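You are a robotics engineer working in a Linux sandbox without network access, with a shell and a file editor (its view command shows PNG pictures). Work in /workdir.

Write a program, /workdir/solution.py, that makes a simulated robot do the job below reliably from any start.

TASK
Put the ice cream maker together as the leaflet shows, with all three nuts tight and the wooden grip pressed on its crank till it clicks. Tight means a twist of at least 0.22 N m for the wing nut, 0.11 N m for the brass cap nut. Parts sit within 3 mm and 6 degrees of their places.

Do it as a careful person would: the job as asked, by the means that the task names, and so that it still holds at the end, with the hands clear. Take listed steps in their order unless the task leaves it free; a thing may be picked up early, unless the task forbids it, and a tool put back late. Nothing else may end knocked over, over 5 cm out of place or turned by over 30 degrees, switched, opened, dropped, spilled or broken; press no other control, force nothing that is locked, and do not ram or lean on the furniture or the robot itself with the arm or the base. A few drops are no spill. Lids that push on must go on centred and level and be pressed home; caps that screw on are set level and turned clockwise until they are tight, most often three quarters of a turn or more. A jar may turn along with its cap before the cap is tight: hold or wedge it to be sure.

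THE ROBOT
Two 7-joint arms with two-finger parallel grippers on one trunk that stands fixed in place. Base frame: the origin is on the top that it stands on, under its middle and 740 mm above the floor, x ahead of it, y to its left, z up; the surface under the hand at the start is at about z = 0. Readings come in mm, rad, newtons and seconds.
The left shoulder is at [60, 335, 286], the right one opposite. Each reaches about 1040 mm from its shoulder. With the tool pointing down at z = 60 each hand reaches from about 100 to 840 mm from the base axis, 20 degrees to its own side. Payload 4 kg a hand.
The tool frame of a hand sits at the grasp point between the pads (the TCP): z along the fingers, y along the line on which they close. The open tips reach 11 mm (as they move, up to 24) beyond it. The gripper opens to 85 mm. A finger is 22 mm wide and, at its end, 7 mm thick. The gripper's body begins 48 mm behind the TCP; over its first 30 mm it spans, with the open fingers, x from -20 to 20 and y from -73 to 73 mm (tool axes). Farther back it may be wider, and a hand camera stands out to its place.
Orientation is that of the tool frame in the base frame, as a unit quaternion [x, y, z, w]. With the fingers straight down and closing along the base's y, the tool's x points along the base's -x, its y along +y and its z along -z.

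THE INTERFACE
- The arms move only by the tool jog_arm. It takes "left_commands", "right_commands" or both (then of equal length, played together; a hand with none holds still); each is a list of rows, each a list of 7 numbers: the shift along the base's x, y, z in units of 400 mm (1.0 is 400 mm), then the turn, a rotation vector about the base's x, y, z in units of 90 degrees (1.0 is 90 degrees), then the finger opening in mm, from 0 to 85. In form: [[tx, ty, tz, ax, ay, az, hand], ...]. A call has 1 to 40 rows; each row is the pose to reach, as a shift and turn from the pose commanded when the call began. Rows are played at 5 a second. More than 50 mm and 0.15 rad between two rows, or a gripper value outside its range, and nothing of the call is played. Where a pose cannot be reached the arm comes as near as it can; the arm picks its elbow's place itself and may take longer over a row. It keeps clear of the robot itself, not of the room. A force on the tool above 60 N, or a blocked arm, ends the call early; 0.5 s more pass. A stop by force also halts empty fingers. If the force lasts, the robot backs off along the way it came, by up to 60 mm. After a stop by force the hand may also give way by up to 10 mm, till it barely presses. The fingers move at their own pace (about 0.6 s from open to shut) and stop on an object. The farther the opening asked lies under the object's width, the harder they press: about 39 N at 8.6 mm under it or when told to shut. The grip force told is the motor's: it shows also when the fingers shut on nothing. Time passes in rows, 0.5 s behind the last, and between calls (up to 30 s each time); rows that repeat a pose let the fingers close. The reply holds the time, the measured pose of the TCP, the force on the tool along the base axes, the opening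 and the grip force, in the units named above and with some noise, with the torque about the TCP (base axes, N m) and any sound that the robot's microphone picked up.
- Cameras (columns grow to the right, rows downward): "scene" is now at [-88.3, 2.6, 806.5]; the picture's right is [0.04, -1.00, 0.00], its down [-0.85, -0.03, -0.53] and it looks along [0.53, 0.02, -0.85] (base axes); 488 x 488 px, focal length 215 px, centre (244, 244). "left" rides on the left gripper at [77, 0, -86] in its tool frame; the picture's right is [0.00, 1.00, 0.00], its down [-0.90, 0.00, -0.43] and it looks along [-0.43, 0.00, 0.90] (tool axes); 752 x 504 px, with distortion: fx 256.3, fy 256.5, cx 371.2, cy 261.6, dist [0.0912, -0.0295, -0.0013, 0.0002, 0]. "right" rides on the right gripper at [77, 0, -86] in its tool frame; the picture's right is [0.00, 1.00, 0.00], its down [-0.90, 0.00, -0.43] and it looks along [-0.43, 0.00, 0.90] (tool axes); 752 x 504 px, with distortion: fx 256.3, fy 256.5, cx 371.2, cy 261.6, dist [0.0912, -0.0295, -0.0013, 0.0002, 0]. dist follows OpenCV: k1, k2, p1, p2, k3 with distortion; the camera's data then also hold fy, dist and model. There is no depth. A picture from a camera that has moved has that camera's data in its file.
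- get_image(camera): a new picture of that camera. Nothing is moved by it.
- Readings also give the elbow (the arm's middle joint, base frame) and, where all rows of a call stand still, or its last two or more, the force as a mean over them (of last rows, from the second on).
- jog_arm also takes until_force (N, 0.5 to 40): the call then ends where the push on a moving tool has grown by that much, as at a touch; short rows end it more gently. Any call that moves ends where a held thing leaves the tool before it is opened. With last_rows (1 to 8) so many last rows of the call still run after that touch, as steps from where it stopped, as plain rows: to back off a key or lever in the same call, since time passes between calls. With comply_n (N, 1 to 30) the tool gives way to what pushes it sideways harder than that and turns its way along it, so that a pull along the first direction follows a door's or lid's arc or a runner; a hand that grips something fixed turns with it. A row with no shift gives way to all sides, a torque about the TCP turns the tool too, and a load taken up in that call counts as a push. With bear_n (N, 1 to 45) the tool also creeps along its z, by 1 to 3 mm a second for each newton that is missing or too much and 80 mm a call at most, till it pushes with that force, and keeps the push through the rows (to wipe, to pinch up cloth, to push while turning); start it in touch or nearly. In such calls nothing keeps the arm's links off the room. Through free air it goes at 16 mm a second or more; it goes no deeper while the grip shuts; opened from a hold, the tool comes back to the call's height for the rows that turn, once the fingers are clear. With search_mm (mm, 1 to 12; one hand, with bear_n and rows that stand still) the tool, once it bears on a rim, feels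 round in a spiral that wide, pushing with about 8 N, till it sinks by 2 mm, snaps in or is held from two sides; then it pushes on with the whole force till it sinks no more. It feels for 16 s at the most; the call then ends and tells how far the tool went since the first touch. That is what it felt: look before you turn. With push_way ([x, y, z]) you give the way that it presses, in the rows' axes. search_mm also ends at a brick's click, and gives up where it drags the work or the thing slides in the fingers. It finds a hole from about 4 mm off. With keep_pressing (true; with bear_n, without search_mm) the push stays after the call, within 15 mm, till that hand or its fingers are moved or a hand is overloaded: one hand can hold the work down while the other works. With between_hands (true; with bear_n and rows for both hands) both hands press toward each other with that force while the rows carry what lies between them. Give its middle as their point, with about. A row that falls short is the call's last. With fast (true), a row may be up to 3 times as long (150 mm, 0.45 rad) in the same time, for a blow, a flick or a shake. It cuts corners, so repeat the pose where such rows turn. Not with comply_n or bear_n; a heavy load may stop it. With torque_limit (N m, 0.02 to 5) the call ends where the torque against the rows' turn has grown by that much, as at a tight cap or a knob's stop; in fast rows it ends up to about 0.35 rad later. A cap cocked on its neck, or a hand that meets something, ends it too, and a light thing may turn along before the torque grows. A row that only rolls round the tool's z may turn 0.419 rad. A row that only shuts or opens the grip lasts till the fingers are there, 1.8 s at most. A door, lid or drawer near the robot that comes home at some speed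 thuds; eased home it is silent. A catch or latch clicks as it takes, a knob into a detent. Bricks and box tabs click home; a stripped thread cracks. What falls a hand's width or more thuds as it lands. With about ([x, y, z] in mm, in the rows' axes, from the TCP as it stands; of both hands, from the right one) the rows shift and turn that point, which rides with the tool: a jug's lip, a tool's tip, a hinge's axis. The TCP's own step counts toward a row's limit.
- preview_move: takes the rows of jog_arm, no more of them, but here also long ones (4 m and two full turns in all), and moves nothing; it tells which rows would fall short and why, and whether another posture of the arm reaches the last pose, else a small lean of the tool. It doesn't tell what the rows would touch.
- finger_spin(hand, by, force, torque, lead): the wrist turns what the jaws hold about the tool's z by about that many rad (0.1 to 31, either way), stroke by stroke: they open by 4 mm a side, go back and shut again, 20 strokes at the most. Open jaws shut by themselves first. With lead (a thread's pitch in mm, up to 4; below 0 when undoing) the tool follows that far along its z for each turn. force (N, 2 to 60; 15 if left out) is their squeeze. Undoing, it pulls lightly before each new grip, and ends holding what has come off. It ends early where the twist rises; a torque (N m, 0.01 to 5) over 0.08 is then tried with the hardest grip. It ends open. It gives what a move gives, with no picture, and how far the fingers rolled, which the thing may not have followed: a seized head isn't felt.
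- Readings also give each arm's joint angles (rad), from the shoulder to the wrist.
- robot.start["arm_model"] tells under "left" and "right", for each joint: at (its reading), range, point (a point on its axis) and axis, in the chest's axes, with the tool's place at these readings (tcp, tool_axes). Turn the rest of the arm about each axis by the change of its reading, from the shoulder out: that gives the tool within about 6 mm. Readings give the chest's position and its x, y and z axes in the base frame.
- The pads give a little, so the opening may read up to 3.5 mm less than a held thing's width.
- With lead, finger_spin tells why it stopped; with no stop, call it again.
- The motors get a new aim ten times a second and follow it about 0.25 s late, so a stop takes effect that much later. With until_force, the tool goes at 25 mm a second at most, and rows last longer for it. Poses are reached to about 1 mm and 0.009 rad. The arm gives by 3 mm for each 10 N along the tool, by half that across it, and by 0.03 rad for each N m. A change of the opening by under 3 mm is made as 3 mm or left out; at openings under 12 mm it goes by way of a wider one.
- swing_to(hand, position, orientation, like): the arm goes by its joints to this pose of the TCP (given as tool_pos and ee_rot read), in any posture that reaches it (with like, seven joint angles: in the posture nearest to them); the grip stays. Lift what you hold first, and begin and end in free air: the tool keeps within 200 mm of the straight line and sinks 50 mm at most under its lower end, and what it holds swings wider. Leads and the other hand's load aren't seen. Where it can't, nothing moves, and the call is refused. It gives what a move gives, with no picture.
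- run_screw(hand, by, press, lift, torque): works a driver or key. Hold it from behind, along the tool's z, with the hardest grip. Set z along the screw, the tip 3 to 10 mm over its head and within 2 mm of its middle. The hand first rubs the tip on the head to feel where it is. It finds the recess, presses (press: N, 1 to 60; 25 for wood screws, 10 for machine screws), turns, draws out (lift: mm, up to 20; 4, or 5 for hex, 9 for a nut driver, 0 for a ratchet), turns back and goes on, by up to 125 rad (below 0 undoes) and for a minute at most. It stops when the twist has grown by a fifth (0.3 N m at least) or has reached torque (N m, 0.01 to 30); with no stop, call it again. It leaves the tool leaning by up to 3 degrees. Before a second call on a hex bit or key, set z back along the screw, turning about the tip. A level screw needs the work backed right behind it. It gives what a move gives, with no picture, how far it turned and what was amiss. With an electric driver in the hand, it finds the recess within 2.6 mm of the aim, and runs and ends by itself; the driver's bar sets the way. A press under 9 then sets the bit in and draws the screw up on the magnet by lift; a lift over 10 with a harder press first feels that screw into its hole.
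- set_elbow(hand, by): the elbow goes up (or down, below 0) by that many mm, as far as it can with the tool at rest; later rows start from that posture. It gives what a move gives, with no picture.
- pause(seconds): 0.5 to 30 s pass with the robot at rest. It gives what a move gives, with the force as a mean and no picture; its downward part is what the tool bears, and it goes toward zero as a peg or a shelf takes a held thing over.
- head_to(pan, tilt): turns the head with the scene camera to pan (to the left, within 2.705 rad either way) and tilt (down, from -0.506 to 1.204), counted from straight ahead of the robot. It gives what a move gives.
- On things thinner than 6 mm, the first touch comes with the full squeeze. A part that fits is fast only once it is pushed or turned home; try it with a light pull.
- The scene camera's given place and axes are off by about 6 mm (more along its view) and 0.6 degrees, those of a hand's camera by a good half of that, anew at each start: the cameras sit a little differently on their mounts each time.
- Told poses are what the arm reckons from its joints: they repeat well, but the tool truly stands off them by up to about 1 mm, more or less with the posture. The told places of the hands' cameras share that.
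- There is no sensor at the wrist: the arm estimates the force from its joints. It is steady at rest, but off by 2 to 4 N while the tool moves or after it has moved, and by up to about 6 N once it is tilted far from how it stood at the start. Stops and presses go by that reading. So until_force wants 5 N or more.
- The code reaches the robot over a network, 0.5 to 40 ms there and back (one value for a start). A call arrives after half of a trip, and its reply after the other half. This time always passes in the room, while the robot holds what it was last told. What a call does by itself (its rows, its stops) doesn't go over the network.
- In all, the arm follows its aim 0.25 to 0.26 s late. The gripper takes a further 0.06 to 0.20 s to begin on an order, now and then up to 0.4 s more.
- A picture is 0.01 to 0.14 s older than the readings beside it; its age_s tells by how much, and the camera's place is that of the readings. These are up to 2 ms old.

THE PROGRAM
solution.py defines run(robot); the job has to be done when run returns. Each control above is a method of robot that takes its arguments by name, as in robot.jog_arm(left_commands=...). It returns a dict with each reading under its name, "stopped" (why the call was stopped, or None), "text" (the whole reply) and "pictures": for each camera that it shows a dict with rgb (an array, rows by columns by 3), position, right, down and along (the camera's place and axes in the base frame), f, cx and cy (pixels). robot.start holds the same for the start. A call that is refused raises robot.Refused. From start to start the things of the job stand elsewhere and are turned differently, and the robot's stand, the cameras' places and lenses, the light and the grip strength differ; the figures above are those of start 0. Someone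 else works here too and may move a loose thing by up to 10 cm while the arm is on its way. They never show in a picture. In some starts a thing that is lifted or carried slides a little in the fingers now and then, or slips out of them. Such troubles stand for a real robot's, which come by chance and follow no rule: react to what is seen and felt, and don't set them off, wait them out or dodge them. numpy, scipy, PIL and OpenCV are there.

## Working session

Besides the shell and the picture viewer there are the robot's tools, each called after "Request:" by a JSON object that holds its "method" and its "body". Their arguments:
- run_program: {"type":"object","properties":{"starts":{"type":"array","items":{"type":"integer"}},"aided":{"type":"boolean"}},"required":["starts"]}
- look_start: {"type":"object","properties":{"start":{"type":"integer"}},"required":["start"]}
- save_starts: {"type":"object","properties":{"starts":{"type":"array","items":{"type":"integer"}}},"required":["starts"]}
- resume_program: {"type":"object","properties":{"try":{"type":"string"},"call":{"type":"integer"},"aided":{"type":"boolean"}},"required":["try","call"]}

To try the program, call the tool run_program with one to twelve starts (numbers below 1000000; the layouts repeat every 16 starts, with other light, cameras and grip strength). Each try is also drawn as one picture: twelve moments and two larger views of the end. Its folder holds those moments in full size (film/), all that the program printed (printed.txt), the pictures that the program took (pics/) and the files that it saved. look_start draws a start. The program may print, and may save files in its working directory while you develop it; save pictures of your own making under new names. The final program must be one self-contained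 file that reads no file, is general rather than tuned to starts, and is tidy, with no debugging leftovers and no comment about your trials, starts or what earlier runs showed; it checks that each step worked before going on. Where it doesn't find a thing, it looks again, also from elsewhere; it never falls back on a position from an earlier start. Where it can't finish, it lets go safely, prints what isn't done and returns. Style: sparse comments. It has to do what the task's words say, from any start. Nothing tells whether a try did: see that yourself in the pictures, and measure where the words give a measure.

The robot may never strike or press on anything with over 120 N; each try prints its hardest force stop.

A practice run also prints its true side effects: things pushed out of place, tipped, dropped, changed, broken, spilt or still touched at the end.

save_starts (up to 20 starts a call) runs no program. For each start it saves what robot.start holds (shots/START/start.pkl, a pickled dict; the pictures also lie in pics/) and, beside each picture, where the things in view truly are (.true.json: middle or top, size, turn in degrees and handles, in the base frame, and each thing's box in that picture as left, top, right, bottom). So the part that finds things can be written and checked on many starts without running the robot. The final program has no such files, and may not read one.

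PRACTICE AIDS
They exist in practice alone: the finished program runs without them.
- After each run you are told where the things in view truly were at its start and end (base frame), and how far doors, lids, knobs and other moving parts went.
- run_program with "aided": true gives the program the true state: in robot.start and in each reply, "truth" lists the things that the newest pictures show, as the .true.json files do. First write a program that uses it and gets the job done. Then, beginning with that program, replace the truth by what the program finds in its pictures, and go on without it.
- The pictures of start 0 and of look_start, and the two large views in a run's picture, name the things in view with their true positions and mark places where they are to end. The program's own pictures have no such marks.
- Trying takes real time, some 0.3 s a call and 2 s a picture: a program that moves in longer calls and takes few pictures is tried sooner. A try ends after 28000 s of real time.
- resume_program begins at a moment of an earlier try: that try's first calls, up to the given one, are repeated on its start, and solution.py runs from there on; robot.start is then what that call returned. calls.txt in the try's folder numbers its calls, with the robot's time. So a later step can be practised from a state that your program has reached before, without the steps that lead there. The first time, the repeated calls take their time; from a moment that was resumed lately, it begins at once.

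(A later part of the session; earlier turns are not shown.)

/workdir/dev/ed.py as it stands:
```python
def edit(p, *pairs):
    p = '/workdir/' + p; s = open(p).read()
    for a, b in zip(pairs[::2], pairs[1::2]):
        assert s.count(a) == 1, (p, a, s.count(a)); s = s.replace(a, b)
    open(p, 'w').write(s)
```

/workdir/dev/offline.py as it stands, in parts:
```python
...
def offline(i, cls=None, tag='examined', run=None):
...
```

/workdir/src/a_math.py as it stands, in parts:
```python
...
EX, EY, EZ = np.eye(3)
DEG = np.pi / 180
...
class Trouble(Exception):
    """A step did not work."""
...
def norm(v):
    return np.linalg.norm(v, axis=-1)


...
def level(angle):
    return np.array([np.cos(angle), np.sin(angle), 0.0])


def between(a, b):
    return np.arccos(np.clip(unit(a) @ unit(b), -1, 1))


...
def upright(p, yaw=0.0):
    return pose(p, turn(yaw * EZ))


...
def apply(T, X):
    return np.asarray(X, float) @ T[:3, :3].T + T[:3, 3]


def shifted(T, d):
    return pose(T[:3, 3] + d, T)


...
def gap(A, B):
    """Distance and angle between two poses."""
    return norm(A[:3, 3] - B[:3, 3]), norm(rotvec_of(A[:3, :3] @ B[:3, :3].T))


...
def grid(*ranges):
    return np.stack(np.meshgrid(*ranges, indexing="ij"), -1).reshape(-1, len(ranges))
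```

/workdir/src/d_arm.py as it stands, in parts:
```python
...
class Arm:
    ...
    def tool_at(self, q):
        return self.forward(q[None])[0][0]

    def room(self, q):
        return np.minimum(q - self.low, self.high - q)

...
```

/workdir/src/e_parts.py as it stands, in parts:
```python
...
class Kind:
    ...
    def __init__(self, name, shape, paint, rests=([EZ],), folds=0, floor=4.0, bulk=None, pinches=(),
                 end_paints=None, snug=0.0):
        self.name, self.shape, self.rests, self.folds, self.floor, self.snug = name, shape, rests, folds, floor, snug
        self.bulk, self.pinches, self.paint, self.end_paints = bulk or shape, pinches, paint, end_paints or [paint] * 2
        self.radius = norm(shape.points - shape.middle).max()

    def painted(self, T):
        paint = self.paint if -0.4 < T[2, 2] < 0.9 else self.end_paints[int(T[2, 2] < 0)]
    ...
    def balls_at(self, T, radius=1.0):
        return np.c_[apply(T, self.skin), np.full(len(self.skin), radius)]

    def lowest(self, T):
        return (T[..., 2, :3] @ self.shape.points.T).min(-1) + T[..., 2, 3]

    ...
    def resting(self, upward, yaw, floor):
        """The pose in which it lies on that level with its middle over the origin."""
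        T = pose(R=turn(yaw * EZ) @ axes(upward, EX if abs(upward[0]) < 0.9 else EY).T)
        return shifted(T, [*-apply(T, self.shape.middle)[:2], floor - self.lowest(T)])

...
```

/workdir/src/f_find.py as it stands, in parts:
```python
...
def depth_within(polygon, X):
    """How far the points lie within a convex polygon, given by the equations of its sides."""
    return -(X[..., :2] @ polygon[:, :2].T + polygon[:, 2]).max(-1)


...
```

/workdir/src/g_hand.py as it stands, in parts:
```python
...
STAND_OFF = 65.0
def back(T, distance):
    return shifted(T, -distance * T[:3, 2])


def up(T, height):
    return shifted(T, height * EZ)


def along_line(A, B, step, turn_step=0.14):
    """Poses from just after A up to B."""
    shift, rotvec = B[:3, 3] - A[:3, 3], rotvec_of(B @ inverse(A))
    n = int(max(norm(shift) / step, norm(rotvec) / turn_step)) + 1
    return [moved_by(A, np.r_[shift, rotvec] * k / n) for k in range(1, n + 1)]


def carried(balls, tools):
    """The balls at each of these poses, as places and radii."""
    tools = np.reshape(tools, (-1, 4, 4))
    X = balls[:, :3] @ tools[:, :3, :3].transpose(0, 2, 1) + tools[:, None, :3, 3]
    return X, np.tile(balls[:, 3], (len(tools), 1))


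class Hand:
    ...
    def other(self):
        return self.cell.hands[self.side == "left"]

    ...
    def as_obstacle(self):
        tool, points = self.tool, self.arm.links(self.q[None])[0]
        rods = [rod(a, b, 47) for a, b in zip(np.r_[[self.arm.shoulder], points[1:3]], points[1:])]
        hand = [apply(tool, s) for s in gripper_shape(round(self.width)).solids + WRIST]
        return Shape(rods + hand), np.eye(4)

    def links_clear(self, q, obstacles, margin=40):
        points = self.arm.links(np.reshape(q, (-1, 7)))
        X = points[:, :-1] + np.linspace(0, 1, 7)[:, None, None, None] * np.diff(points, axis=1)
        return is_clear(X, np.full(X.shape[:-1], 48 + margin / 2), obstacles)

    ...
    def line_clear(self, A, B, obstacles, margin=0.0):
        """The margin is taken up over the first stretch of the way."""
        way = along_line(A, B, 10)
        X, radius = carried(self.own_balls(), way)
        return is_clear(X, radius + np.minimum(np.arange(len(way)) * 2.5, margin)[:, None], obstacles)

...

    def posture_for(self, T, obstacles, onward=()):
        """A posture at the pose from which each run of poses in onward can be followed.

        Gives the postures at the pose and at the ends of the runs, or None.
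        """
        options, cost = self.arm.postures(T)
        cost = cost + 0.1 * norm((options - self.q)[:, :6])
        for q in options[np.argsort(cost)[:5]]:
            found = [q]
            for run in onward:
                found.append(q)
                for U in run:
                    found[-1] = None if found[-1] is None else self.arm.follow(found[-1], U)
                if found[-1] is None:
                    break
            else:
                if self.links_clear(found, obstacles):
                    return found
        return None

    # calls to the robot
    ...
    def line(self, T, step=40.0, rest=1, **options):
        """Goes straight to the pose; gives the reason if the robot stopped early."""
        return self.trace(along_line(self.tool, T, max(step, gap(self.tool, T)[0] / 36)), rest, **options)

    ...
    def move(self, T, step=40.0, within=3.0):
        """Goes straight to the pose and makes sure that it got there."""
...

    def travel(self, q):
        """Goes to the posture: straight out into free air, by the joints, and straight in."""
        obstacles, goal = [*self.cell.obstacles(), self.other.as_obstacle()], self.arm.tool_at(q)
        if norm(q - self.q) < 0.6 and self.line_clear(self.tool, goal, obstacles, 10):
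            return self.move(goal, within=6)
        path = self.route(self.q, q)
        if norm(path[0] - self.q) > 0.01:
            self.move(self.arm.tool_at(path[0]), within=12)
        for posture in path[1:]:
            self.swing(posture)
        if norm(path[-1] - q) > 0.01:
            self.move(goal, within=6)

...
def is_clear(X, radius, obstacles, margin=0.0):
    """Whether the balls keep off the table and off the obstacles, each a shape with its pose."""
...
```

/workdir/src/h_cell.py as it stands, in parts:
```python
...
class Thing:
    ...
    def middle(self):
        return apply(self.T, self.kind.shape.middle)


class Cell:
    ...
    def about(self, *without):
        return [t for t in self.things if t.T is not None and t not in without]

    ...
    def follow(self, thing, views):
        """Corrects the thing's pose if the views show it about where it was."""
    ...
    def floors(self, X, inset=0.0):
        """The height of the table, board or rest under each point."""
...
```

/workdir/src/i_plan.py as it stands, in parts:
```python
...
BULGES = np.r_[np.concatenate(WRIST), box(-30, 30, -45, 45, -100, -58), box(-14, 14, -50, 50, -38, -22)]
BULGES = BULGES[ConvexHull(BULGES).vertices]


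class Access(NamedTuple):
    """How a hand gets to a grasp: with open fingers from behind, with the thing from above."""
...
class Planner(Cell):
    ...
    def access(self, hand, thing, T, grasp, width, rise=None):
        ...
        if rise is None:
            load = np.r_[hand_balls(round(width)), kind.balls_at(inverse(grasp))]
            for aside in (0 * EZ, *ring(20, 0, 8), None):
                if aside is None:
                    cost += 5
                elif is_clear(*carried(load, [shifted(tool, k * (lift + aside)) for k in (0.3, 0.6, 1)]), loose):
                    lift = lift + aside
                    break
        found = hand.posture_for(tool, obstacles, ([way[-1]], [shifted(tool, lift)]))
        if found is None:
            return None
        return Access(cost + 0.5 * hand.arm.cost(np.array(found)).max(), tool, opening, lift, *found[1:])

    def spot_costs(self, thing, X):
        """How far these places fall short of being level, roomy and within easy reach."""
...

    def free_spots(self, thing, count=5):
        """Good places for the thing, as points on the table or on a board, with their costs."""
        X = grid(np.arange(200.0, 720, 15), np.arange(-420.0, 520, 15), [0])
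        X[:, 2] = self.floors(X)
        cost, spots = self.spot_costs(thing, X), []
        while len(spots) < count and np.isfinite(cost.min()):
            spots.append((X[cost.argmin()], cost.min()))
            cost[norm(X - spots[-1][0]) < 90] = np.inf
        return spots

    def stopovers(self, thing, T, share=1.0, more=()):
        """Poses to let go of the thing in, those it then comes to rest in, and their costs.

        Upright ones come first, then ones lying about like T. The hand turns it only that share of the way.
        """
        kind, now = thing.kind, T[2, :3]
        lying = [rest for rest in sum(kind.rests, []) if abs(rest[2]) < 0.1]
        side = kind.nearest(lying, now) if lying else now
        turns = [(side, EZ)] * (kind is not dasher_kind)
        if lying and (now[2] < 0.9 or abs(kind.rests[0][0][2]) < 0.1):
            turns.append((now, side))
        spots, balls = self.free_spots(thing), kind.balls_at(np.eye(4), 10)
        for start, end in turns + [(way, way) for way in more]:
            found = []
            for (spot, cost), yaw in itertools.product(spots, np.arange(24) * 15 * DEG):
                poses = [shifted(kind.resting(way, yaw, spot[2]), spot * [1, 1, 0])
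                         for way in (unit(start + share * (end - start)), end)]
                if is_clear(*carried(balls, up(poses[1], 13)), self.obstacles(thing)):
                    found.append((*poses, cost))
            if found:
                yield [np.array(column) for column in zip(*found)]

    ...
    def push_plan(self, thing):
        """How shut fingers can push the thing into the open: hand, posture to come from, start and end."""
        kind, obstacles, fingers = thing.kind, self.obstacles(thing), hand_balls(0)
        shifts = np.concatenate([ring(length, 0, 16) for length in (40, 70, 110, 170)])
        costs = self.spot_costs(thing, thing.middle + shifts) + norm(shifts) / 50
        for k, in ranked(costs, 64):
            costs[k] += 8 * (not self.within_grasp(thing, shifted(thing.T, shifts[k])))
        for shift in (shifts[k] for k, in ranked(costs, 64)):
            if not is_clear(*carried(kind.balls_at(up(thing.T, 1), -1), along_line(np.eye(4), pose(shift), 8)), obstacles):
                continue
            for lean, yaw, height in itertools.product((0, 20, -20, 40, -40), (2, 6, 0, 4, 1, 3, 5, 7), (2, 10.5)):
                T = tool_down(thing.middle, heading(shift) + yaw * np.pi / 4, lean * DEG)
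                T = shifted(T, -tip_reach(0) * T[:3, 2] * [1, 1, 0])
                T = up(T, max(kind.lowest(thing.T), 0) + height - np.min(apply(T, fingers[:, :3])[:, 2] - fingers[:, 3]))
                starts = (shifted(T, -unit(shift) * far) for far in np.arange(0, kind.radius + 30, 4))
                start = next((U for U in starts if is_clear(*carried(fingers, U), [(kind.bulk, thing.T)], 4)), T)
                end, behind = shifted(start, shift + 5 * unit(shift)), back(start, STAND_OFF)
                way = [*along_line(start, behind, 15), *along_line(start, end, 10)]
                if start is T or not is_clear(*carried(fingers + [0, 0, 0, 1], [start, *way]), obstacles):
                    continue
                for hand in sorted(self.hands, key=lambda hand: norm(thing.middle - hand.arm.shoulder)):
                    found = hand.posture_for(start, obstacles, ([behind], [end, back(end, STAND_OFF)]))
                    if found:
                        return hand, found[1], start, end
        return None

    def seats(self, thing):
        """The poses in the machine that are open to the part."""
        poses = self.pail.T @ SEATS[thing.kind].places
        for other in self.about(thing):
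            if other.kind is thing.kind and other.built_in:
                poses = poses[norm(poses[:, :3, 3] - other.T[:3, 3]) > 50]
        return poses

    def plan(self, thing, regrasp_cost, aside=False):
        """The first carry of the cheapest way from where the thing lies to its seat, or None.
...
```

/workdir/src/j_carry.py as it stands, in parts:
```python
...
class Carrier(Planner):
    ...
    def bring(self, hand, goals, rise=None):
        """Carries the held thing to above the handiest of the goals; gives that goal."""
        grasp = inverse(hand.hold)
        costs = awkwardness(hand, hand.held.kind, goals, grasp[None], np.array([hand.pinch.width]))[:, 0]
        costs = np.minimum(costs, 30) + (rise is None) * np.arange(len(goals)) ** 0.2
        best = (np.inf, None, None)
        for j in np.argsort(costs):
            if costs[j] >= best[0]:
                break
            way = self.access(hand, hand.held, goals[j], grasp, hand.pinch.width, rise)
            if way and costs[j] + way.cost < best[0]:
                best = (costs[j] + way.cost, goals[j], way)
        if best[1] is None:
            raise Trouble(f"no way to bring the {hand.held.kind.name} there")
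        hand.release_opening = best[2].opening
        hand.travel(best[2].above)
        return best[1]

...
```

```bash
cd /workdir && for s in 212 214 213; do echo $s; grep -i -c refus runs/061_start$s/calls.txt; grep -i refus runs/061_start$s/log.txt | head -3 | cut -c1-150; done; sed -n '800,815p' runs/061_start212/calls.txt | cut -c1-200; cat dev/harness.py; cat src/k_fit.py
```

```text
212
0
110  282s REFUSED swing_to it found no way there; nothing moved
151  368s REFUSED swing_to it found no way there; nothing moved
422  974s REFUSED swing_to it found no way there; nothing moved
214
0
335  728s REFUSED swing_to it found no way there; nothing moved
213
0
 54  157s REFUSED swing_to it found no way there; nothing moved
 55  163s REFUSED swing_to it found no way there; nothing moved
800 2055.1 s jog_arm
801 2055.8 s jog_arm
802 2055.8 s get_image
803 2058.7 s jog_arm
804 2060.1 s jog_arm
805 2061.8 s jog_arm
806 2062.5 s jog_arm
807 2062.6 s get_image
808 2064.1 s jog_arm
809 2075.4 s swing_to
810 2076.9 s jog_arm
811 2077.6 s jog_arm
812 2077.7 s get_image
813 2091.1 s swing_to
814 2095.4 s swing_to
815 2096.1 s jog_arm


# ================= dev harness
import base64, pickle, time, traceback
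np.set_printoptions(precision=1, suppress=True, linewidth=220)
LOG = open('log.txt', 'w')
class Proxy:
    def __init__(s, robot): s.r, s.start, s.Refused, s.n, s.t = robot, robot.start, robot.Refused, CALL0, 0
    def __getattr__(s, name):
        def call(**kw):
            try: o = getattr(s.r, name)(**kw)
            except s.Refused as e: log('REFUSED', name, e); raise
            if name == 'swing_to' and (o['stopped'] or np.abs(np.array(kw['like']) - o[kw['hand'] + '_joint angles']).max() > 0.3): log('SWING', o[kw['hand'] + '_joint angles'], np.round(kw['like'], 2).tolist(), np.round(kw['position']))
            s.n += 1; s.t = o.get('time', s.t)
            extra = {k: v for k, v in o.items() if not any(x in k for x in ('tool_pos', 'ee_rot', 'wrist_force', '_moment', '_width', 'grasp_force', 'joint', 'elbow', 'chest', 'head', 'truth', 'pictures', 'text', 'time', 'stopped', 'mean force', 'taken', 'stops so far'))}
            if name not in ('get_image', 'preview_move') and (extra or o['stopped'] or len(kw) > 1 and name == 'jog_arm'):
                h = kw.get('hand') or ('left' if 'left_commands' in kw else 'right')
                log('    ', name, h[0], {k: v for k, v in kw.items() if 'commands' not in k and k not in ('position', 'orientation', 'like', 'hand')}, o[h + '_tool_pos'], 'F', o[h + '_wrist_force'], 'Mz', o[h + '_moment'][2], 'w', o[h + '_width'], np.array(o[h + '_joint angles']) if name == 'finger_spin' else '', (o['stopped'] or '').replace('stopped in ', '').replace('the commanded pose now lies on the row', '')[:110], extra or '')
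            return o
        return call
def log(*a):
    print('%3d %4.0fs' % (PX.n, PX.t), *a, file=LOG, flush=True)
def fmt(x):
    if isinstance(x, Thing): return x.kind.name
    if isinstance(x, Kind): return x.name
    if isinstance(x, Hand): return x.side
    if isinstance(x, np.ndarray) and x.shape == (4, 4): return '%s z%s yaw %.1f' % (x[:3, 3], np.array2string(x[:3, 2], precision=3), heading(x[:3, 0]) / DEG)
    if isinstance(x, (float, np.floating)): return '%.2f' % x
    if isinstance(x, (list, tuple)): return '(' + ', '.join(fmt(y) for y in x) + ')' if len(x) < 3 and not any(isinstance(y, View) for y in x) else '[%d]' % len(x)
    if isinstance(x, (bool, np.bool_, int, str)) or x is None: return str(x)
    return '.'
def watch(owner, name, after=None):
    f = owner[name] if isinstance(owner, dict) else getattr(owner, name)
    def g(*a, **k):
        t = time.process_time()
        try: r = f(*a, **k)
        except Trouble as e: log(name, 'TROUBLE', e); raise
        t = time.process_time() - t
        log(name, *[fmt(x) for x in a if isinstance(x, (Thing, Kind))], '->', fmt(r), after(r, *a) or '' if after else '', '(%.1fs)' % t if t > 1.5 else '')
        return r
    if isinstance(owner, dict): owner[name] = g
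    else: setattr(owner, name, g)
def snap(view, items, name):
    c = view.project(apply(items[0][1], items[0][0].middle)); half = int(np.clip(view.f[0] * norm(items[0][0].points - items[0][0].middle).max() / norm(apply(items[0][1], items[0][0].middle) - view.eye) * 1.3 + 25, 60, 300)); s = 260 / half
    M = np.array([[s, 0, 260 - s * c[0]], [0, s, 260 - s * c[1]]]); im = cv2.warpAffine(view.rgb[..., ::-1], M, (520, 520), flags=cv2.INTER_CUBIC)
    for k, (shape, T) in enumerate(items):
        for u in view.contour(shape, T, step=max(1, 7 / s))[1] @ M[:, :2].T + M[:, 2]:
            cv2.circle(im, tuple((u * 16).astype(int).tolist()), 16, [(255, 255, 0), (255, 0, 255), (0, 255, 255)][k % 3], -1, cv2.LINE_AA, 4)
    cv2.imwrite('v%03d_%s.jpg' % (PX.n, name.replace(' ', '')), im)
    pickle.dump((view.picture, view.camera, view.tool, view.tint, [T for _, T in items], getattr(view, 'width', 85)), open('v%03d_%s.pkl' % (PX.n, name.replace(' ', '')), 'wb'))
TRUE = {'pail': 'ice cream pail', 'can': 'cream can', 'dasher': 'dasher', 'lid': 'can lid', 'frame': 'cross frame', 'crank': 'crank arm', 'cap nut': 'brass cap nut', 'grip': 'crank grip', 'wing nut': 'wing nut'}
def truth(name, cam='scene'):
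    if 'truth' in PX.start:
        log('   TRUTH', name, [(t['centre'], t['yaw'], t['tilt'], t['foot_top_z']) for t in PX.get_image(camera=cam)['truth'] if t['name'] == TRUE[name]])
def save_state(job, tag):
    state = dict(things=[(t.T, t.built_in) for t in job.things], table=job.table, hands=[(h.told_mount, h.mount, h.tint, h.opening, None if h.held is None else job.things.index(h.held), h.hold, getattr(h, 'pinch', None) and tuple(h.pinch)) for h in job.hands], start={k: START[k] for k in ('arm_model', 'chest position', 'pictures')}, call=PX.n)
    state['start']['pictures'] = {k: {a: b for a, b in v.items() if a != 'rgb'} for k, v in state['start']['pictures'].items()}
    pickle.dump(state, open('state_%s.pkl' % tag, 'wb')); log('STATE', tag, 'call', PX.n)
def make(cls, robot):
    global PX, START
    PX = Proxy(robot); START = PX.start
    if STATE is None: return cls(PX)
    state = pickle.loads(base64.b64decode(STATE)); START = PX.start = {**PX.start, **state['start']}
    for k in HANDS: START['pictures'][k]['rgb'] = np.zeros((504, 752, 3), np.uint8)
    job = cls(PX); job.table, job.calibrated = state['table'], True
    for t, x in zip(job.things, state['things']): t.T, t.built_in = x
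    for h, x in zip(job.hands, state['hands']):
        h.told_mount, h.mount, h.tint, h.opening, k, h.hold, p = x; h.held = None if k is None else job.things[k]; h.release_opening = p[2] + 20 if p else 85; h.pinch = p and Pinch(*p)
    return job

def _studied(r, c, t, views):
    if t.T is not None: snap(views[-1], [(t.kind.shape, t.T)], t.kind.name); return fmt(t.T) + ' like ' + ' '.join('%.2f' % likeness(t.kind, t.T, [v], c.occluders(t)) for v in views[-3:])
watch(Cell, 'study', _studied)
watch(Cell, 'survey')
watch(Hand, 'route', None) if 0 else None
def _held(r, c, h):
    snap(r, [(h.held.kind.shape, r.tool @ h.hold)], 'hold_' + h.held.kind.name)
    return '%s pinch at %s axis %s w %.1f sup %.2f' % (h.held.kind.name, apply(h.hold, h.pinch.point), np.array2string(h.hold[:3, 2], precision=3), h.width, support(h.held.kind.shape, r.tool @ h.hold, [r]))
watch(Carrier, 'check_hold', _held)
def _planned(p, c, t, *a, **k):
    if p is None: return 'BLOCKED'
    A = t.T @ p.grasp
    return '%s cost %.1f lean %.0f/%.0f pinch %s w%.0f at %s %s' % (p.hand.side, p.cost, between(A[:3, 2], -EZ) / DEG, np.arcsin(A[2, 1]) / DEG, p.pinch.point, p.pinch.width, apply(inverse(p.grasp), p.pinch.point), 'final' if p.goals is None else fmt(p.goals[0]))
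watch(Planner, 'plan', _planned)
watch(Carrier, 'pick')
watch(Carrier, 'close_in', lambda r, c, h, t, v: 'low %.1f' % (t.kind.lowest(t.T) - c.floors(t.middle[None])[0]))
watch(Planner, 'push_plan', lambda r, c, t: r and '%s from %s by %s lean %.0f' % (r[0].side, r[2][:3, 3], (r[3] - r[2])[:3, 3], lean_of(r[2])))
def lean_of(G): return between(G[:3, 2], -EZ) / DEG
def around(T): return np.array([T @ upright(0, a) for a in np.arange(24) * 15 * DEG])
def pic(h, name, items=None):
    v = h.look()
    if items: snap(v, items, name)
    else: cv2.imwrite('v%03d_%s.jpg' % (PX.n, name), v.rgb[..., ::-1])
    return v


# ---------------------------------------------------------------- working on the machine

# The room that a hand takes up while it turns the cap nut.
SWEEP = Shape([lathe((28, 214), (28, 240), sides=16), lathe((28, 235), (55, 255), (55, 320), sides=16),
               lathe((103, 315), (103, 420), sides=16)])


LUG_MARKS = np.r_[grid([-124, -100, 100, 124], [-16, 16], [LUG_Z]), grid([-STUD_X, STUD_X], [-4, 4], [STUD_TOP])]
PAIL_MARKS = np.r_[LUG_MARKS, ring(100, RIM_Z, 16)]


def swings(most, step):
    return [upright(0, yaw * DEG) for yaw in range(-most, most + 1, step)]


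# How far a part of the machine can be turned from its noted pose.
PLAY = {pail_kind: swings(8, 1),
        dasher_kind: [pose(R=axes(aside + (SHAFT_TOP - FOOT_Z) * EZ, EX)) for aside in spread(16, 4)],
        frame_kind: swings(8, 1), wing_kind: swings(42, 6),
        crank_kind: [T @ pose(R=turn(droop * DEG * EY)) for T in swings(18, 2) for droop in (0, 4, 7.5)]}


def pin_top(view, point, radius, within):
    """The middle of a pin's bright round end, which lies near the point and at its height."""
    places, ways = point + spread(within, 0.25), ring(1, 0, 16)
    light = np.exp(view.tones[..., 2])
    inner, outer = (sample(light, view.project(places[:, None] + r * ways)).mean(1) for r in (radius - 0.6, radius + 0.6))
    return places[np.argmax(inner - 0.4 * outer)]


def round_about(step, twist=0.0):
    """Shifts and turns with which to try again, the smallest first."""
    shifts = np.r_[[0 * EZ], ring(step, 0, 6)[[0, 3, 1, 4, 2, 5]], ring(2 * step, 0, 10)]
    return np.c_[shifts, np.outer(np.resize([0, 1, -1, 2, -2], len(shifts)) * twist, EZ)]


def centred(T, point):
    return pose([*point[:2], T[2, 3]], T)


class Fitter(Carrier):
    """Brings parts to the machine, feeds them in and checks on them."""

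    def sight(self, hand, X):
        """Moves so that the camera looks down on these points of the machine past the held part."""
        A, obstacles = hand.tool, self.obstacles()
        camera = A @ hand.mount
        ahead, over = unit(camera[:3, 2] * [1, 1, 0]), (X.mean(0) - camera[:3, 3]) * [1, 1, 0]
        options = []
        for along, across, rise in grid([0, 35, -35, -75, -130, -200, -280], [0, -45, 45, -75, 75], [0, 50]):
            T = shifted(A, over + along * ahead + across * np.cross(EZ, ahead) + rise * EZ)
            view = hand.view_from(T)
            shown = view.shows(X, [(hand.held.kind.shape, T @ hand.hold)]) & view.inside(view.project(X), 25)
            options.append((gap(A, T)[0] / 1000 + between(view.eye - X.mean(0), EZ) - 3 * shown.mean(), T))
        for _, T in sorted(options, key=lambda option: option[0]):
            q = hand.arm.follow(hand.q, T)
            if q is not None and hand.line_clear(A, T, obstacles) and hand.links_clear(q, obstacles):
                hand.line(T)
                break
        view = self.check_hold(hand)
        self.find_pail(view)
        return view

    def find_pail(self, view):
        before = self.pail.T
        if not self.follow(self.pail, [view]) and not self.seek(self.pail, [view], self.pail.middle):
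            raise Trouble("the pail is not where it was")
        self.settle(self.pail, [view])
        # Only the lugs tell the pail's heading.
        if view.shows(apply(self.pail.T, LUG_MARKS), self.occluders(self.pail)).mean() < 0.25:
            self.shift(self.pail, pose(self.pail.T[:3, 3], before))
        elif not self.frame.built_in:
            self.locate(self.pail, view)
        if self.frame.built_in and self.locate(self.frame, view):
            seen = self.frame.T
            self.shift(self.pail, upright(seen[:3, 3] * [1, 1, 0], heading(seen[:3, 0])))
            self.frame.T = seen

    def locate(self, thing, view):
        """Fits a built-in part, whose height is known, to the view; tells whether it shows there."""
        shape, others = thing.kind.shape, self.occluders(thing)
        starts = thing.T @ PLAY.get(thing.kind, [np.eye(4)])
        T = max((slide(shape, start, [view], spread(4, 0.6), others, 0.7) for start in starts), key=lambda fit: fit[0])[1]
        T = refine(shape, T, [view], near(T, np.array([1, 1, 0.1]), np.array([0.003, 0.003, 0.04])), others, (2, 1.5))
        if support(shape, T, [view], others) < SEEN:
            return False
        self.shift(thing, T)
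        return True

    def present(self, thing, marks):
        """Brings the part over its seat and looks at the marks, which are counted from under the seat.

        Gives the hand, the seat and the view.
        """
        hand, rise = self.fetch(thing), SEATS[thing.kind].rise
        for _ in range(3):
            before, hold = self.pail.T, hand.hold
            goal = self.bring(hand, self.seats(thing), rise)
            view = self.sight(hand, apply(centred(before, goal[:3, 3]), marks))
            far, angle = gap(before, self.pail.T)
            if not hand.sure:
                raise Trouble(f"the {thing.kind.name} is not to be made out in the fingers")
            if far + STUD_X * angle < 12 and gap(hold, hand.hold)[1] < 6 * DEG:
                return hand, self.pail.T @ inverse(before) @ goal, view
        raise Trouble("things do not stay in their places")

    def feed(self, hand, goal, start, end, tries, step=1.5):
        """Lowers the held part from start to end above the goal, trying round about while it is stopped short."""
        over = up(goal, max(start, hand.part[2, 3] - goal[2, 3]))
        if gap(over, hand.part)[0] > 4:
            hand.move(over @ inverse(hand.hold), step=25)
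        for count, offset in enumerate(tries):
            aim = moved_by(goal, offset)
            if count % 3 == 1:
                self.check_hold(hand)
            hand.ease(up(aim, start) @ inverse(hand.hold))
            hand.move(up(aim, start) @ inverse(hand.hold), step=15, within=1)
            hand.line(up(aim, end - 3) @ inverse(hand.hold), step=step, rest=2, until_force=7)
            self.feel_hold(hand)
            height = hand.part[2, 3] - goal[2, 3]
            if height < end + 2.5:
                return aim
            hand.line(up(hand.tool, start - height), step=8)
        raise Trouble(f"the {hand.held.kind.name} does not go in")

    def release(self, hand, goal):
        """Lets go of a part that is in its seat, and sees that it stays there."""
        thing, T = hand.held, hand.part
        self.let_go(hand)
        thing.T, thing.built_in = thing.kind.twin(centred(goal, T[:3, 3]), T), True
        self.confirm(thing, hand.look())

    def confirm(self, thing, view):
        views = [view]
        while not self.locate(thing, views[-1]):
            if len(views) == 3:
                thing.T, thing.built_in = None, False
                raise Trouble(f"the {thing.kind.name} is not in its place")
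            views.append(self.look_at(thing, views))
            self.find_pail(views[-1])

    def hover(self, thing, height, opening, hands, any_yaw=True):
        """Brings a hand over a built-in part; gives the hand and its pose with the TCP at that height on the part."""
        def above(yaw):
            return tool_down(apply(thing.T, height * EZ), heading(thing.T[:3, 0]) + yaw)

        options = []
        for hand, yaw in itertools.product(hands, np.arange(0, 360, 30 if any_yaw else 180) * DEG):
            cost = hand.arm.postures(above(yaw))[1]
            if len(cost) and is_clear(*carried(hand_balls(opening), above(yaw)), self.obstacles(thing)):
                options.append((cost[0] + np.dot(gap(above(yaw), hand.tool), [0.003, 0.2]), hand, yaw))
        for _, hand, yaw in sorted(options, key=lambda option: option[0]):
            hand.other.park()
            if hand.reach(up(above(yaw), STAND_OFF)):
                hand.jaws(opening)
                self.confirm(thing, hand.look())
                if gap(up(above(yaw), STAND_OFF), hand.tool)[0] > 12:
                    return self.hover(thing, height, opening, hands, any_yaw)
                return hand, above(yaw)
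        raise Trouble(f"no way to get at the {thing.kind.name}")

    def straddle(self, nut, hands):
        """Lowers open fingers round a nut on its thread."""
        pinch = nut.kind.pinches[0]
        hand, tool = self.hover(nut, pinch.point[2] - pinch.depth + tip_reach(pinch.width), 46, hands, not nut.kind.folds)
        hand.move(up(tool, 28), within=1.5)
        if hand.line(tool, step=3, rest=2, until_force=8):
            raise Trouble(f"the fingers do not get round the {nut.kind.name}")
        return hand

    def screw(self, hand, nut, enough=3):
        """Turns the straddled nut until the twist has stopped it so often, or twice with next to no turn."""
        thread, stops, rolled = THREADS[nut.kind], 0, 0.0
        height = hand.tool[2, 3] - nut.T[2, 3]
        while stops < min(enough, 2 + (rolled > 0.2)):
            if nut.T[2, 3] < thread.home - 3 * thread.pitch:
                nut.T = up(nut.T, thread.home - nut.T[2, 3])
                raise Trouble(f"the {nut.kind.name} turns without getting tight")
            # Round wings, the fingers go back wide open and by just half a turn.
            if nut.kind.folds and hand.roll_room < 2.4:
                hand.jaws(50)
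                hand.roll(-np.pi)
            stroke = min(hand.roll_room - 0.9, np.pi) if nut.kind.folds else 4 * np.pi
            place = [*nut.T[:2, 3], max(nut.T[2, 3], thread.home) + height]
            hand.move(tool_down(place, heading(-hand.tool[:3, 0])), within=1.5)
            rolled, stopped = hand.spin(by=stroke, force=thread.squeeze, torque=thread.torque, lead=thread.pitch)
            nut.T = up(nut.T @ upright(0, -rolled), -thread.pitch * rolled / (2 * np.pi))
            stops = stops + 1 if stopped else 0
        if nut.T[2, 3] > thread.home + 2 * thread.pitch:
            raise Trouble(f"the {nut.kind.name} is stuck above its seat")
        nut.T = up(nut.T, thread.home - nut.T[2, 3])

    def locate_crank(self, view):
        """Notes the crank as level, for it droops only till the cap nut clamps it."""
        found = self.locate(self.crank, view)
        self.crank.T = upright(apply(self.pail.T, CRANK_Z * EZ), heading(self.crank.T[:3, 0]))
        return found

    def cage(self, aside, lean):
        """The tool's pose with the crank's pin between its fingers, which come from outside."""
        pin = apply(self.crank.T, [PIN_X, 0, PIN_TOP - 10])
        return back(tool_down(pin, heading(-self.crank.T[:3, 0]) + aside, lean), 15)

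    def bracing(self):
        """How to hold the crank while the other hand is over the cap nut: hand, angles and posture."""
        obstacles = self.obstacles(self.crank)
        options = []
        for hand, angles in itertools.product(self.hands, grid(np.arange(-60, 61, 15) * DEG, np.array([55, 65, 75]) * DEG)):
            T = self.cage(*angles)
            strain = (hand.arm.strain(T[None, :3, 3], T[None, :3, 2])
                      + hand.other.arm.strain(self.cap.T[None, :3, 3], -EZ[None]))
            options.append((strain[0] + angles[0] ** 2 + 2 * hand.outward * T[1, 2], hand, angles, T))
        for cost, hand, angles, T in sorted(options, key=lambda option: option[0]):
            balls = carried(hand_balls(30), [T, back(T, 40)])
            if np.isfinite(cost) and is_clear(*balls, [*obstacles, (SWEEP, self.pail.T)], 3):
                found = hand.posture_for(T, obstacles, ([back(T, STAND_OFF)],))
                if found:
                    return hand, angles, found[1]
        raise Trouble("no way to hold the crank")
```

```bash
cd /workdir && cat dev/tplan.py dev/both.sh; cat src/a_math.py | sed -n 1,108p | grep -n "^def \|^class " | tr '\n' ' '; cp -r src /tmp/src_061; cp -r src dev/src_061
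```

```text
exec(open('/workdir/dev/offline.py').read())
def lean_of(G): return between(G[:3, 2], -EZ) / DEG
only = os.environ.get('ONLY', '')
for i in map(int, sys.argv[1:]):
    c = offline(i, Job); out = []
    for t, T in zip(c.things, pickle.load(open('/workdir/dev/settled%d.pkl' % (i > 23), 'rb'))[i]): t.T = T
    if c.pail.T[1, 1] < 0: c.pail.T = c.pail.T @ upright(0, np.pi)
    for t in (c.can, c.dasher, c.lid, c.frame, *c.wing_nuts, c.crank, c.cap, c.grip):
        t0 = time.time(); txt = ''
        try:
            for n in range(5 if only in t.kind.name else 0):
                p = c.plan(t, 3 + n / 2)
                if p is None:
                    r = c.push_plan(t)
                    if r is None: raise Trouble('')
                    txt += 'PUSH%s l%.0f z%.0f ' % ((r[3] - r[2])[:2, 3].round(), lean_of(r[2]), r[2][2, 3]); t.T = shifted(t.T, (r[3] - r[2])[:3, 3] * 0.9); continue
                A = t.T @ p.grasp
                txt += '%s%.0f/%.0f@%.0f(%.1f)' % (p.hand.side[0], lean_of(A), abs(np.arcsin(A[2, 1])) / DEG, p.pinch.point[2], p.cost)
                if p.goals is None: txt += ' final lean %.0f' % lean_of(p.grasp); break
                t.T = p.goals[0]; txt += '>%s%.0f ' % ('S' if t.T[2, 2] > .9 else 'L', lean_of(t.T @ p.grasp))
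        except Trouble as e: txt += ' FAIL'
        if txt: out.append('%s %s%s' % (t.kind.name[:2], txt, ' %.0fs' % (time.time() - t0) if time.time() - t0 > 15 else ''))
        t.T = c.seats(t)[0]; t.built_in = True
    print(i % 16, '|'.join(out), flush=True)
cd /workdir; export OMP_NUM_THREADS=1 OPENBLAS_NUM_THREADS=1; (python3 $1 16 17 18 19 20 21 22 23 > /tmp/a.txt 2>&1 & python3 $1 24 25 26 27 28 29 30 31 > /tmp/b.txt 2>&1; wait); cat /tmp/a.txt /tmp/b.txt
21:class Trouble(Exception): 27:def norm(v): 31:def unit(v): 36:def wrap(angle, period=2 * np.pi): 40:def heading(v): 44:def level(angle): 48:def between(a, b): 52:def turn(rotvec): 56:def rotvec_of(R): 60:def pose(p=(0, 0, 0), R=None): 68:def upright(p, yaw=0.0): 72:def axes(z, x): 79:def inverse(T): 83:def apply(T, X): 87:def shifted(T, d): 91:def turned(T, rotvec, about): 96:def gap(A, B): 101:def tool_down(p, yaw=0.0, lean=0.0, side=0.0): 106:def grid(*ranges): 
```

```bash
cd /workdir && cat > /tmp/e.py <<'E'
exec(open('dev/ed.py').read())
edit('src/g_hand.py',
'''    def posture_for(self, T, obstacles, onward=()):''', '''    def posture_for(self, T, obstacles, onward=(), margin=40):''',
'''                if self.links_clear(found, obstacles):
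                    return found
        return None
''', '''                if self.links_clear(found, obstacles, margin):
                    return found
        return None

    def glides(self, q, obstacles):
        """Whether a long straight move ends in about that posture."""
        passed = [self.q]
        for T in along_line(self.tool, self.arm.tool_at(q), 40, 0.2):
            passed.append(self.arm.follow(passed[-1], T))
            if passed[-1] is None or abs(passed[-1][5]) < 0.3 or self.arm.room(passed[-1]).min() < 0.15:
                return False
        return norm(passed[-1] - q) < 0.8 and self.links_clear(passed, obstacles)
''',
'''    def travel(self, q):
        """Goes to the posture: straight out into free air, by the joints, and straight in."""
        obstacles, goal = [*self.cell.obstacles(), self.other.as_obstacle()], self.arm.tool_at(q)
        if norm(q - self.q) < 0.6 and self.line_clear(self.tool, goal, obstacles, 10):
            return self.move(goal, within=6)
''', '''    def travel(self, q, low=False):
        """Goes to the posture: straight out into free air, by the joints, and straight in.

        A short way, or one that is to stay low, is taken in a straight line if that is free.
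        """
        obstacles, goal = [*self.cell.obstacles(), self.other.as_obstacle()], self.arm.tool_at(q)
        direct = norm(q - self.q) < 0.6 or low and self.glides(q, obstacles)
        if direct and self.line_clear(self.tool, goal, obstacles, 10):
            return self.move(goal, step=20 if low else 40, within=6)
''')
edit('src/j_carry.py', '''        hand.travel(best[2].above)''', '''        hand.travel(best[2].above, low=rise is None)''')
edit('src/i_plan.py',
'''        found = hand.posture_for(tool, obstacles, ([way[-1]], [shifted(tool, lift)]))
        if found is None:
            return None
        return Access(cost + 0.5 * hand.arm.cost(np.array(found)).max(), tool, opening, lift, *found[1:])
''', '''        for margin, price in ((40, 0), (NARROW, 4)):
            found = hand.posture_for(tool, obstacles, ([way[-1]], [shifted(tool, lift)]), margin)
            if found:
                return Access(cost + price + 0.5 * hand.arm.cost(np.array(found)).max(), tool, opening, lift, *found[1:])
        return None
''',
'''BULGES = BULGES[ConvexHull(BULGES).vertices]
''', '''BULGES = BULGES[ConvexHull(BULGES).vertices]
NARROW = 14
''',
'''    def free_spots(self, thing, count=5):
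        """Good places for the thing, as points on the table or on a board, with their costs."""
        X = grid(np.arange(200.0, 720, 15), np.arange(-420.0, 520, 15), [0])
        X[:, 2] = self.floors(X)
        cost, spots = self.spot_costs(thing, X), []
''', '''    def free_spots(self, thing, T, count=5):
        """Good places for the thing, as points on the table or on a board, with their costs."""
        X = grid(np.arange(200.0, 720, 15), np.arange(-420.0, 520, 15), [0])
        X[:, 2] = self.floors(X)
        cost, spots = self.spot_costs(thing, X), []
        if thing.kind.rolls:
            cost += norm((X - T[:3, 3])[:, :2]) / 120 + X[:, 2] / 10 + np.maximum(240 - depth_within(self.table, X), 0) / 60
''',
'''        spots, balls = self.free_spots(thing), ''', '''        spots, balls = self.free_spots(thing, T), ''',
'''                    found.append((*poses, cost))''', '''                    found.append((*poses, cost + 2 * kind.rolls * max(gap(poses[0], T)[1] - 1.5, 0)))''',
'''        costs = self.spot_costs(thing, thing.middle + shifts) + norm(shifts) / 50
''', '''        costs = np.minimum(self.spot_costs(thing, thing.middle + shifts), 12) + norm(shifts) / 50
        costs[depth_within(self.table, thing.middle + shifts) < kind.radius + 40] = np.inf
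''',
'''itertools.product((0, 20, -20, 40, -40), (2, 6''', '''itertools.product((0, 20, -20, 35, -35, 50, -50), (2, 6''',
'''([behind], [end, back(end, STAND_OFF)]))''', '''([behind], [end, back(end, STAND_OFF)]), NARROW)''')
edit('src/e_parts.py',
'''        self.radius = norm(shape.points - shape.middle).max()
''', '''        self.radius = norm(shape.points - shape.middle).max()
        self.rolls = folds == 0 and self.radius < 40
''')
E
python3 /tmp/e.py && cat > dev/tnear.py <<'E'
exec(open('/workdir/dev/offline.py').read())
only = os.environ.get('ONLY', 'grip')
for i in map(int, sys.argv[1:]):
    c = offline(i, Job); out = []; rng=np.random.default_rng(i+int(os.environ.get('SEED',0)))
    for t, T in zip(c.things, pickle.load(open('/workdir/dev/settled%d.pkl' % (i > 23), 'rb'))[i]): t.T = T
    if c.pail.T[1, 1] < 0: c.pail.T = c.pail.T @ upright(0, np.pi)
    for t in (c.can, c.dasher, c.lid, c.frame, *c.wing_nuts, c.crank, c.cap, c.grip):
        if t.kind.name == only: break
        t.T = c.seats(t)[0]; t.built_in = True
    k = t.kind; rests = k.rests[0][:1] if t is c.grip else k.rests[0]
    for n in range(int(os.environ.get('N', 3))):
        # let it run from a random free place until it meets something
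        while True:
            p = np.r_[c.pail.middle[:2] + rng.normal(0, 200, 2), 0]; T = shifted(k.resting(rests[rng.integers(len(rests))], rng.uniform(0, 7), 0), p); d = level(rng.uniform(0, 7)) * 2
            free = lambda T: is_clear(*carried(k.balls_at(np.eye(4), -0.3), up(T, .4)), c.obstacles(t)) and depth_within(c.table, T[:3, 3]) > 40
            if not free(T) or p[0] + p[1] < 150: continue
            for _ in range(100):
                if not free(shifted(T, d)): break
                T = shifted(T, d)
            else: continue
            if depth_within(c.table, T[:3, 3]) > 45: break
        t.T = T; t0 = time.time(); txt = ''; m = t.middle
        what = min(c.about(t), key=lambda o: norm(apply(o.T, np.concatenate(o.kind.bulk.skins)) - m).min()).kind.name[:4]
        try:
            for n in range(8):
                p = c.plan(t, 3 + n / 2)
                if p is None:
                    q = c.push_plan(t)
                    if q is None: raise Trouble('')
                    txt += 'P'; t.T = shifted(t.T, (q[3] - q[2])[:3, 3] * 0.9); t.T=up(t.T,c.floors(t.middle[None])[0]-k.lowest(t.T)); continue
                if p.goals is None: txt += 'F'; break
                t.T = p.goals[0]; txt += 'S' if t.T[2, 2] > .9 else 'L'
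            else: txt+=' FAIL'
        except Trouble as e: txt += ' FAIL'
        out.append('%s(%.0f,%.0f) %s%s' % (what, *m[:2], txt, ' %.0fs' % (time.time() - t0) if time.time() - t0 > 20 else ''))
    print(i % 16, '|'.join(out), flush=True)
E
nproc; time N=4 sh dev/both.sh dev/tnear.py
```

```text
2
0 boar(456,-139) PSF|boar(411,179) LSF|boar(323,86) LSF|boar(148,64) PSF
1 can(366,-117)  FAIL|boar(461,-205) PSF|pail(438,-70) SF|boar(529,-129) SF
2 boar(509,-80) SF|dash(362,-44)  FAIL|boar(577,-295) SF|boar(206,96) LSF
3 pail(330,-40) LSF|boar(220,-12) LSF|boar(376,145) SF|boar(270,40) SF
4 boar(91,253) PLSF|pail(326,-13) PSF|boar(400,-189) LSF|boar(406,-179) LSF
5 boar(613,24) SF|pail(462,65) LSF|pail(293,-16) PPPLSF 39s|pail(486,44) SF
6 pail(463,34) PLSF|boar(618,31) LSF|boar(553,-49) PLSF|boar(614,31) SF
7 boar(411,186) LSF|boar(213,3) SF|boar(507,-107) LSF|pail(248,-14) PLSF
8 pail(490,-22) LSF|boar(467,-183) LSF|boar(316,86) SF|leaf(459,-290) LSF
9 dash(364,-28)  FAIL|pail(270,-36) PSF|leaf(383,-213) LSF|pail(284,21) LSF
10 boar(379,72) SF|boar(406,101) SF|boar(516,-143) LSF|boar(473,-184) SF
11 boar(326,30) LSF|boar(281,-23) LSF|pail(309,-47) LSF|pail(417,-125) PSF
12 boar(446,-160) PLSF|pail(279,6) SF|pail(479,-110) PSF|boar(423,-184) PPPLSF
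13 boar(484,186) LSF|pail(281,-115) P FAIL 35s|pail(442,-193) SF|boar(231,-20) SF
14 pail(384,70) PPSF|boar(522,-62) LSF|boar(361,130) LSF|pail(487,-14) LSF
15 boar(561,-142) LSF|pail(492,-91) LSF|pail(495,-97) SF|pail(480,-91)  FAIL
real	2m51.798s
user	5m16.048s
sys	0m11.441s
```

```bash
cd /workdir && sed -i 's/^        t.T = T; t0 = time.time(); txt = ..; m = t.middle/&; T0 = T/; s/^        out.append(.%s(%.0f,%.0f)/        if "FAIL" in txt or "PPP" in txt: pickle.dump([(x.T if x is not t else T0, x.built_in) for x in c.things], open("\/tmp\/near_%d_%d_%.0f.pkl" % (i, c.things.index(t), m[0]), "wb"))\n&/; s/if not free(T) or p\[0\]/if norm(p[:2] - c.pail.middle[:2]) < 100 or not free(T) or p[0]/' dev/tnear.py && rm -f /tmp/near_*; time N=6 SEED=100 sh dev/both.sh dev/tnear.py; ls /tmp/near_*
```

```text
0 pail(240,-48) PLSF|pail(421,-138) PPPLSF|boar(413,171) SF|pail(408,28) SF|boar(464,-133) LSF|boar(199,11) LSF
1 boar(572,-92) SF|boar(617,-42) LSF|pail(432,-74) PSF|pail(396,-45) PSF|pail(455,-153) LSF|boar(525,-150) PSF
2 boar(550,-38) SF|pail(447,59) SF|boar(53,261) LSF|boar(57,25) PSF|boar(388,151) LSF|boar(464,-159) PLSF
3 boar(333,102) SF|boar(311,78) LSF|pail(340,-57) PPSF 22s|boar(295,62) LSF|pail(247,-26) LSF|boar(316,85) SF
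4 pail(257,21) LSF|boar(550,-50) SF|boar(403,-195) PSF|boar(359,133) LSF|boar(520,-77) SF|boar(439,-146) LSF
5 leaf(258,-248) PPLSF 29s|pail(314,76) LSF|boar(191,348) PSF|boar(211,103) LSF|boar(186,118) SF|pail(506,-19) SF
6 boar(510,-229) SF|pail(469,-73) PLSF|boar(393,156) LSF|boar(787,-205) PSF|boar(200,99) SF|leaf(675,-490)  FAIL
7 boar(502,-104) LSF|leaf(604,-467) SF|boar(11,297) PSF|boar(154,56) LSF|boar(462,-141) LSF|pail(443,-24) PSF
8 leaf(370,-229) PSF|pail(487,9) SF|boar(536,-55) LSF|boar(141,136) LSF|pail(432,68) LSF|boar(56,-20) PLSF
9 boar(210,74) LSF|boar(195,93) SF|boar(59,39) SF|boar(454,-136) SF|boar(387,153) LSF|pail(411,78) LSF
10 boar(557,-103) SF|pail(293,-58) SF|boar(452,-209) PSF|pail(344,-72) PSF|boar(416,124) SF|pail(290,-67) PLSF
11 boar(365,60) SF|boar(113,216) LSF|boar(758,-306) LSF|pail(361,-65) PSF|boar(530,-129) LSF|boar(329,26) LSF
12 boar(320,87) LSF|boar(529,-61) LSF|boar(390,157) LSF|boar(524,-67) LSF|boar(256,10) LSF|pail(266,-90) PPPPPPPP FAIL 92s
13 leaf(504,-395) LSF|boar(478,-248) SF|boar(342,37) LSF|boar(407,112) SF|boar(341,48) LSF|boar(629,-38) SF
14 boar(390,173) PSF|leaf(300,-227) SF|pail(444,63) LSF|boar(221,67) LSF|boar(242,44) LSF|boar(21,269) SF
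15 pail(367,13) LSF|pail(490,-128) SF|boar(437,138) LSF|pail(419,-193) PPPPPPPP FAIL 75s|boar(520,-185) LSF|pail(419,-205) SF
/tmp/near_16_10_421.pkl
/tmp/near_22_10_675.pkl
/tmp/near_28_10_266.pkl
/tmp/near_31_10_419.pkl
real	5m20.242s
user	9m27.463s
sys	0m16.524s
```

```bash
cd /workdir && cat > dev/tcase.py <<'E'
exec(open('/workdir/dev/offline.py').read())
ims = []
for f in sys.argv[1:]:
    _, i, n, _ = f[:-4].split('_'); c = offline(int(i), Job)
    for t, x in zip(c.things, pickle.load(open(f, 'rb'))): t.T, t.built_in = x
    t = c.things[int(n)]; k = t.kind; m0 = t.middle; im = np.full((400, 400, 3), 255, np.uint8)
    px = lambda X: np.round((m0[:2] - np.array(X)[..., :2])[..., ::-1] * 0.8 + 200).astype(np.int32)
    def show(shape, T, col):
        for s in shape.solids: cv2.polylines(im, [cv2.convexHull(px(apply(T, s)))], True, col)
    for shape, T in c.obstacles(t): show(shape, T, (120, 120, 120))
    txt = ''; t0 = time.time()
    for n in range(5):
        show(k.shape, t.T, (0, 0, 255) if n == 0 else (255, 0, 0))
        p = c.plan(t, 3)
        if p: txt += ' plan %.1f' % p.cost; break
        q = c.push_plan(t)
        if q is None: txt += ' none'; break
        d = (q[3] - q[2])[:3, 3]; txt += ' %s%s l%.0f' % (q[0].side[0], d[:2].round(), between(q[2][:3, 2], -EZ) / DEG)
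        cv2.line(im, tuple(px(t.middle).tolist()), tuple(px(t.middle + d * .9).tolist()), (0, 160, 0))
        t.T = shifted(t.T, d * 0.9); t.T = up(t.T, c.floors(t.middle[None])[0] - k.lowest(t.T))
    print(f, txt, '%.0fs' % (time.time() - t0), flush=True); ims.append(im)
cv2.imwrite('/tmp/m.png', np.hstack(ims))
E
python3 dev/tcase.py /tmp/near_*.pkl
```

```text
/tmp/near_16_10_421.pkl  r[-32. -32.] l35 r[46.  0.] l50 r[125. 125.] l20 plan 12.8 17s
/tmp/near_22_10_675.pkl  none 5s
/tmp/near_28_10_266.pkl  l[ 17. -42.] l35 l[ 17. -42.] l35 l[-32.  32.] l50 l[ 32. -32.] l35 l[-32.  32.] l50 60s
/tmp/near_31_10_419.pkl  r[-42. -17.] l35 r[46.  0.] l50 r[-46.   0.] l35 r[46.  0.] l50 r[-46.   0.] l35 49s
```

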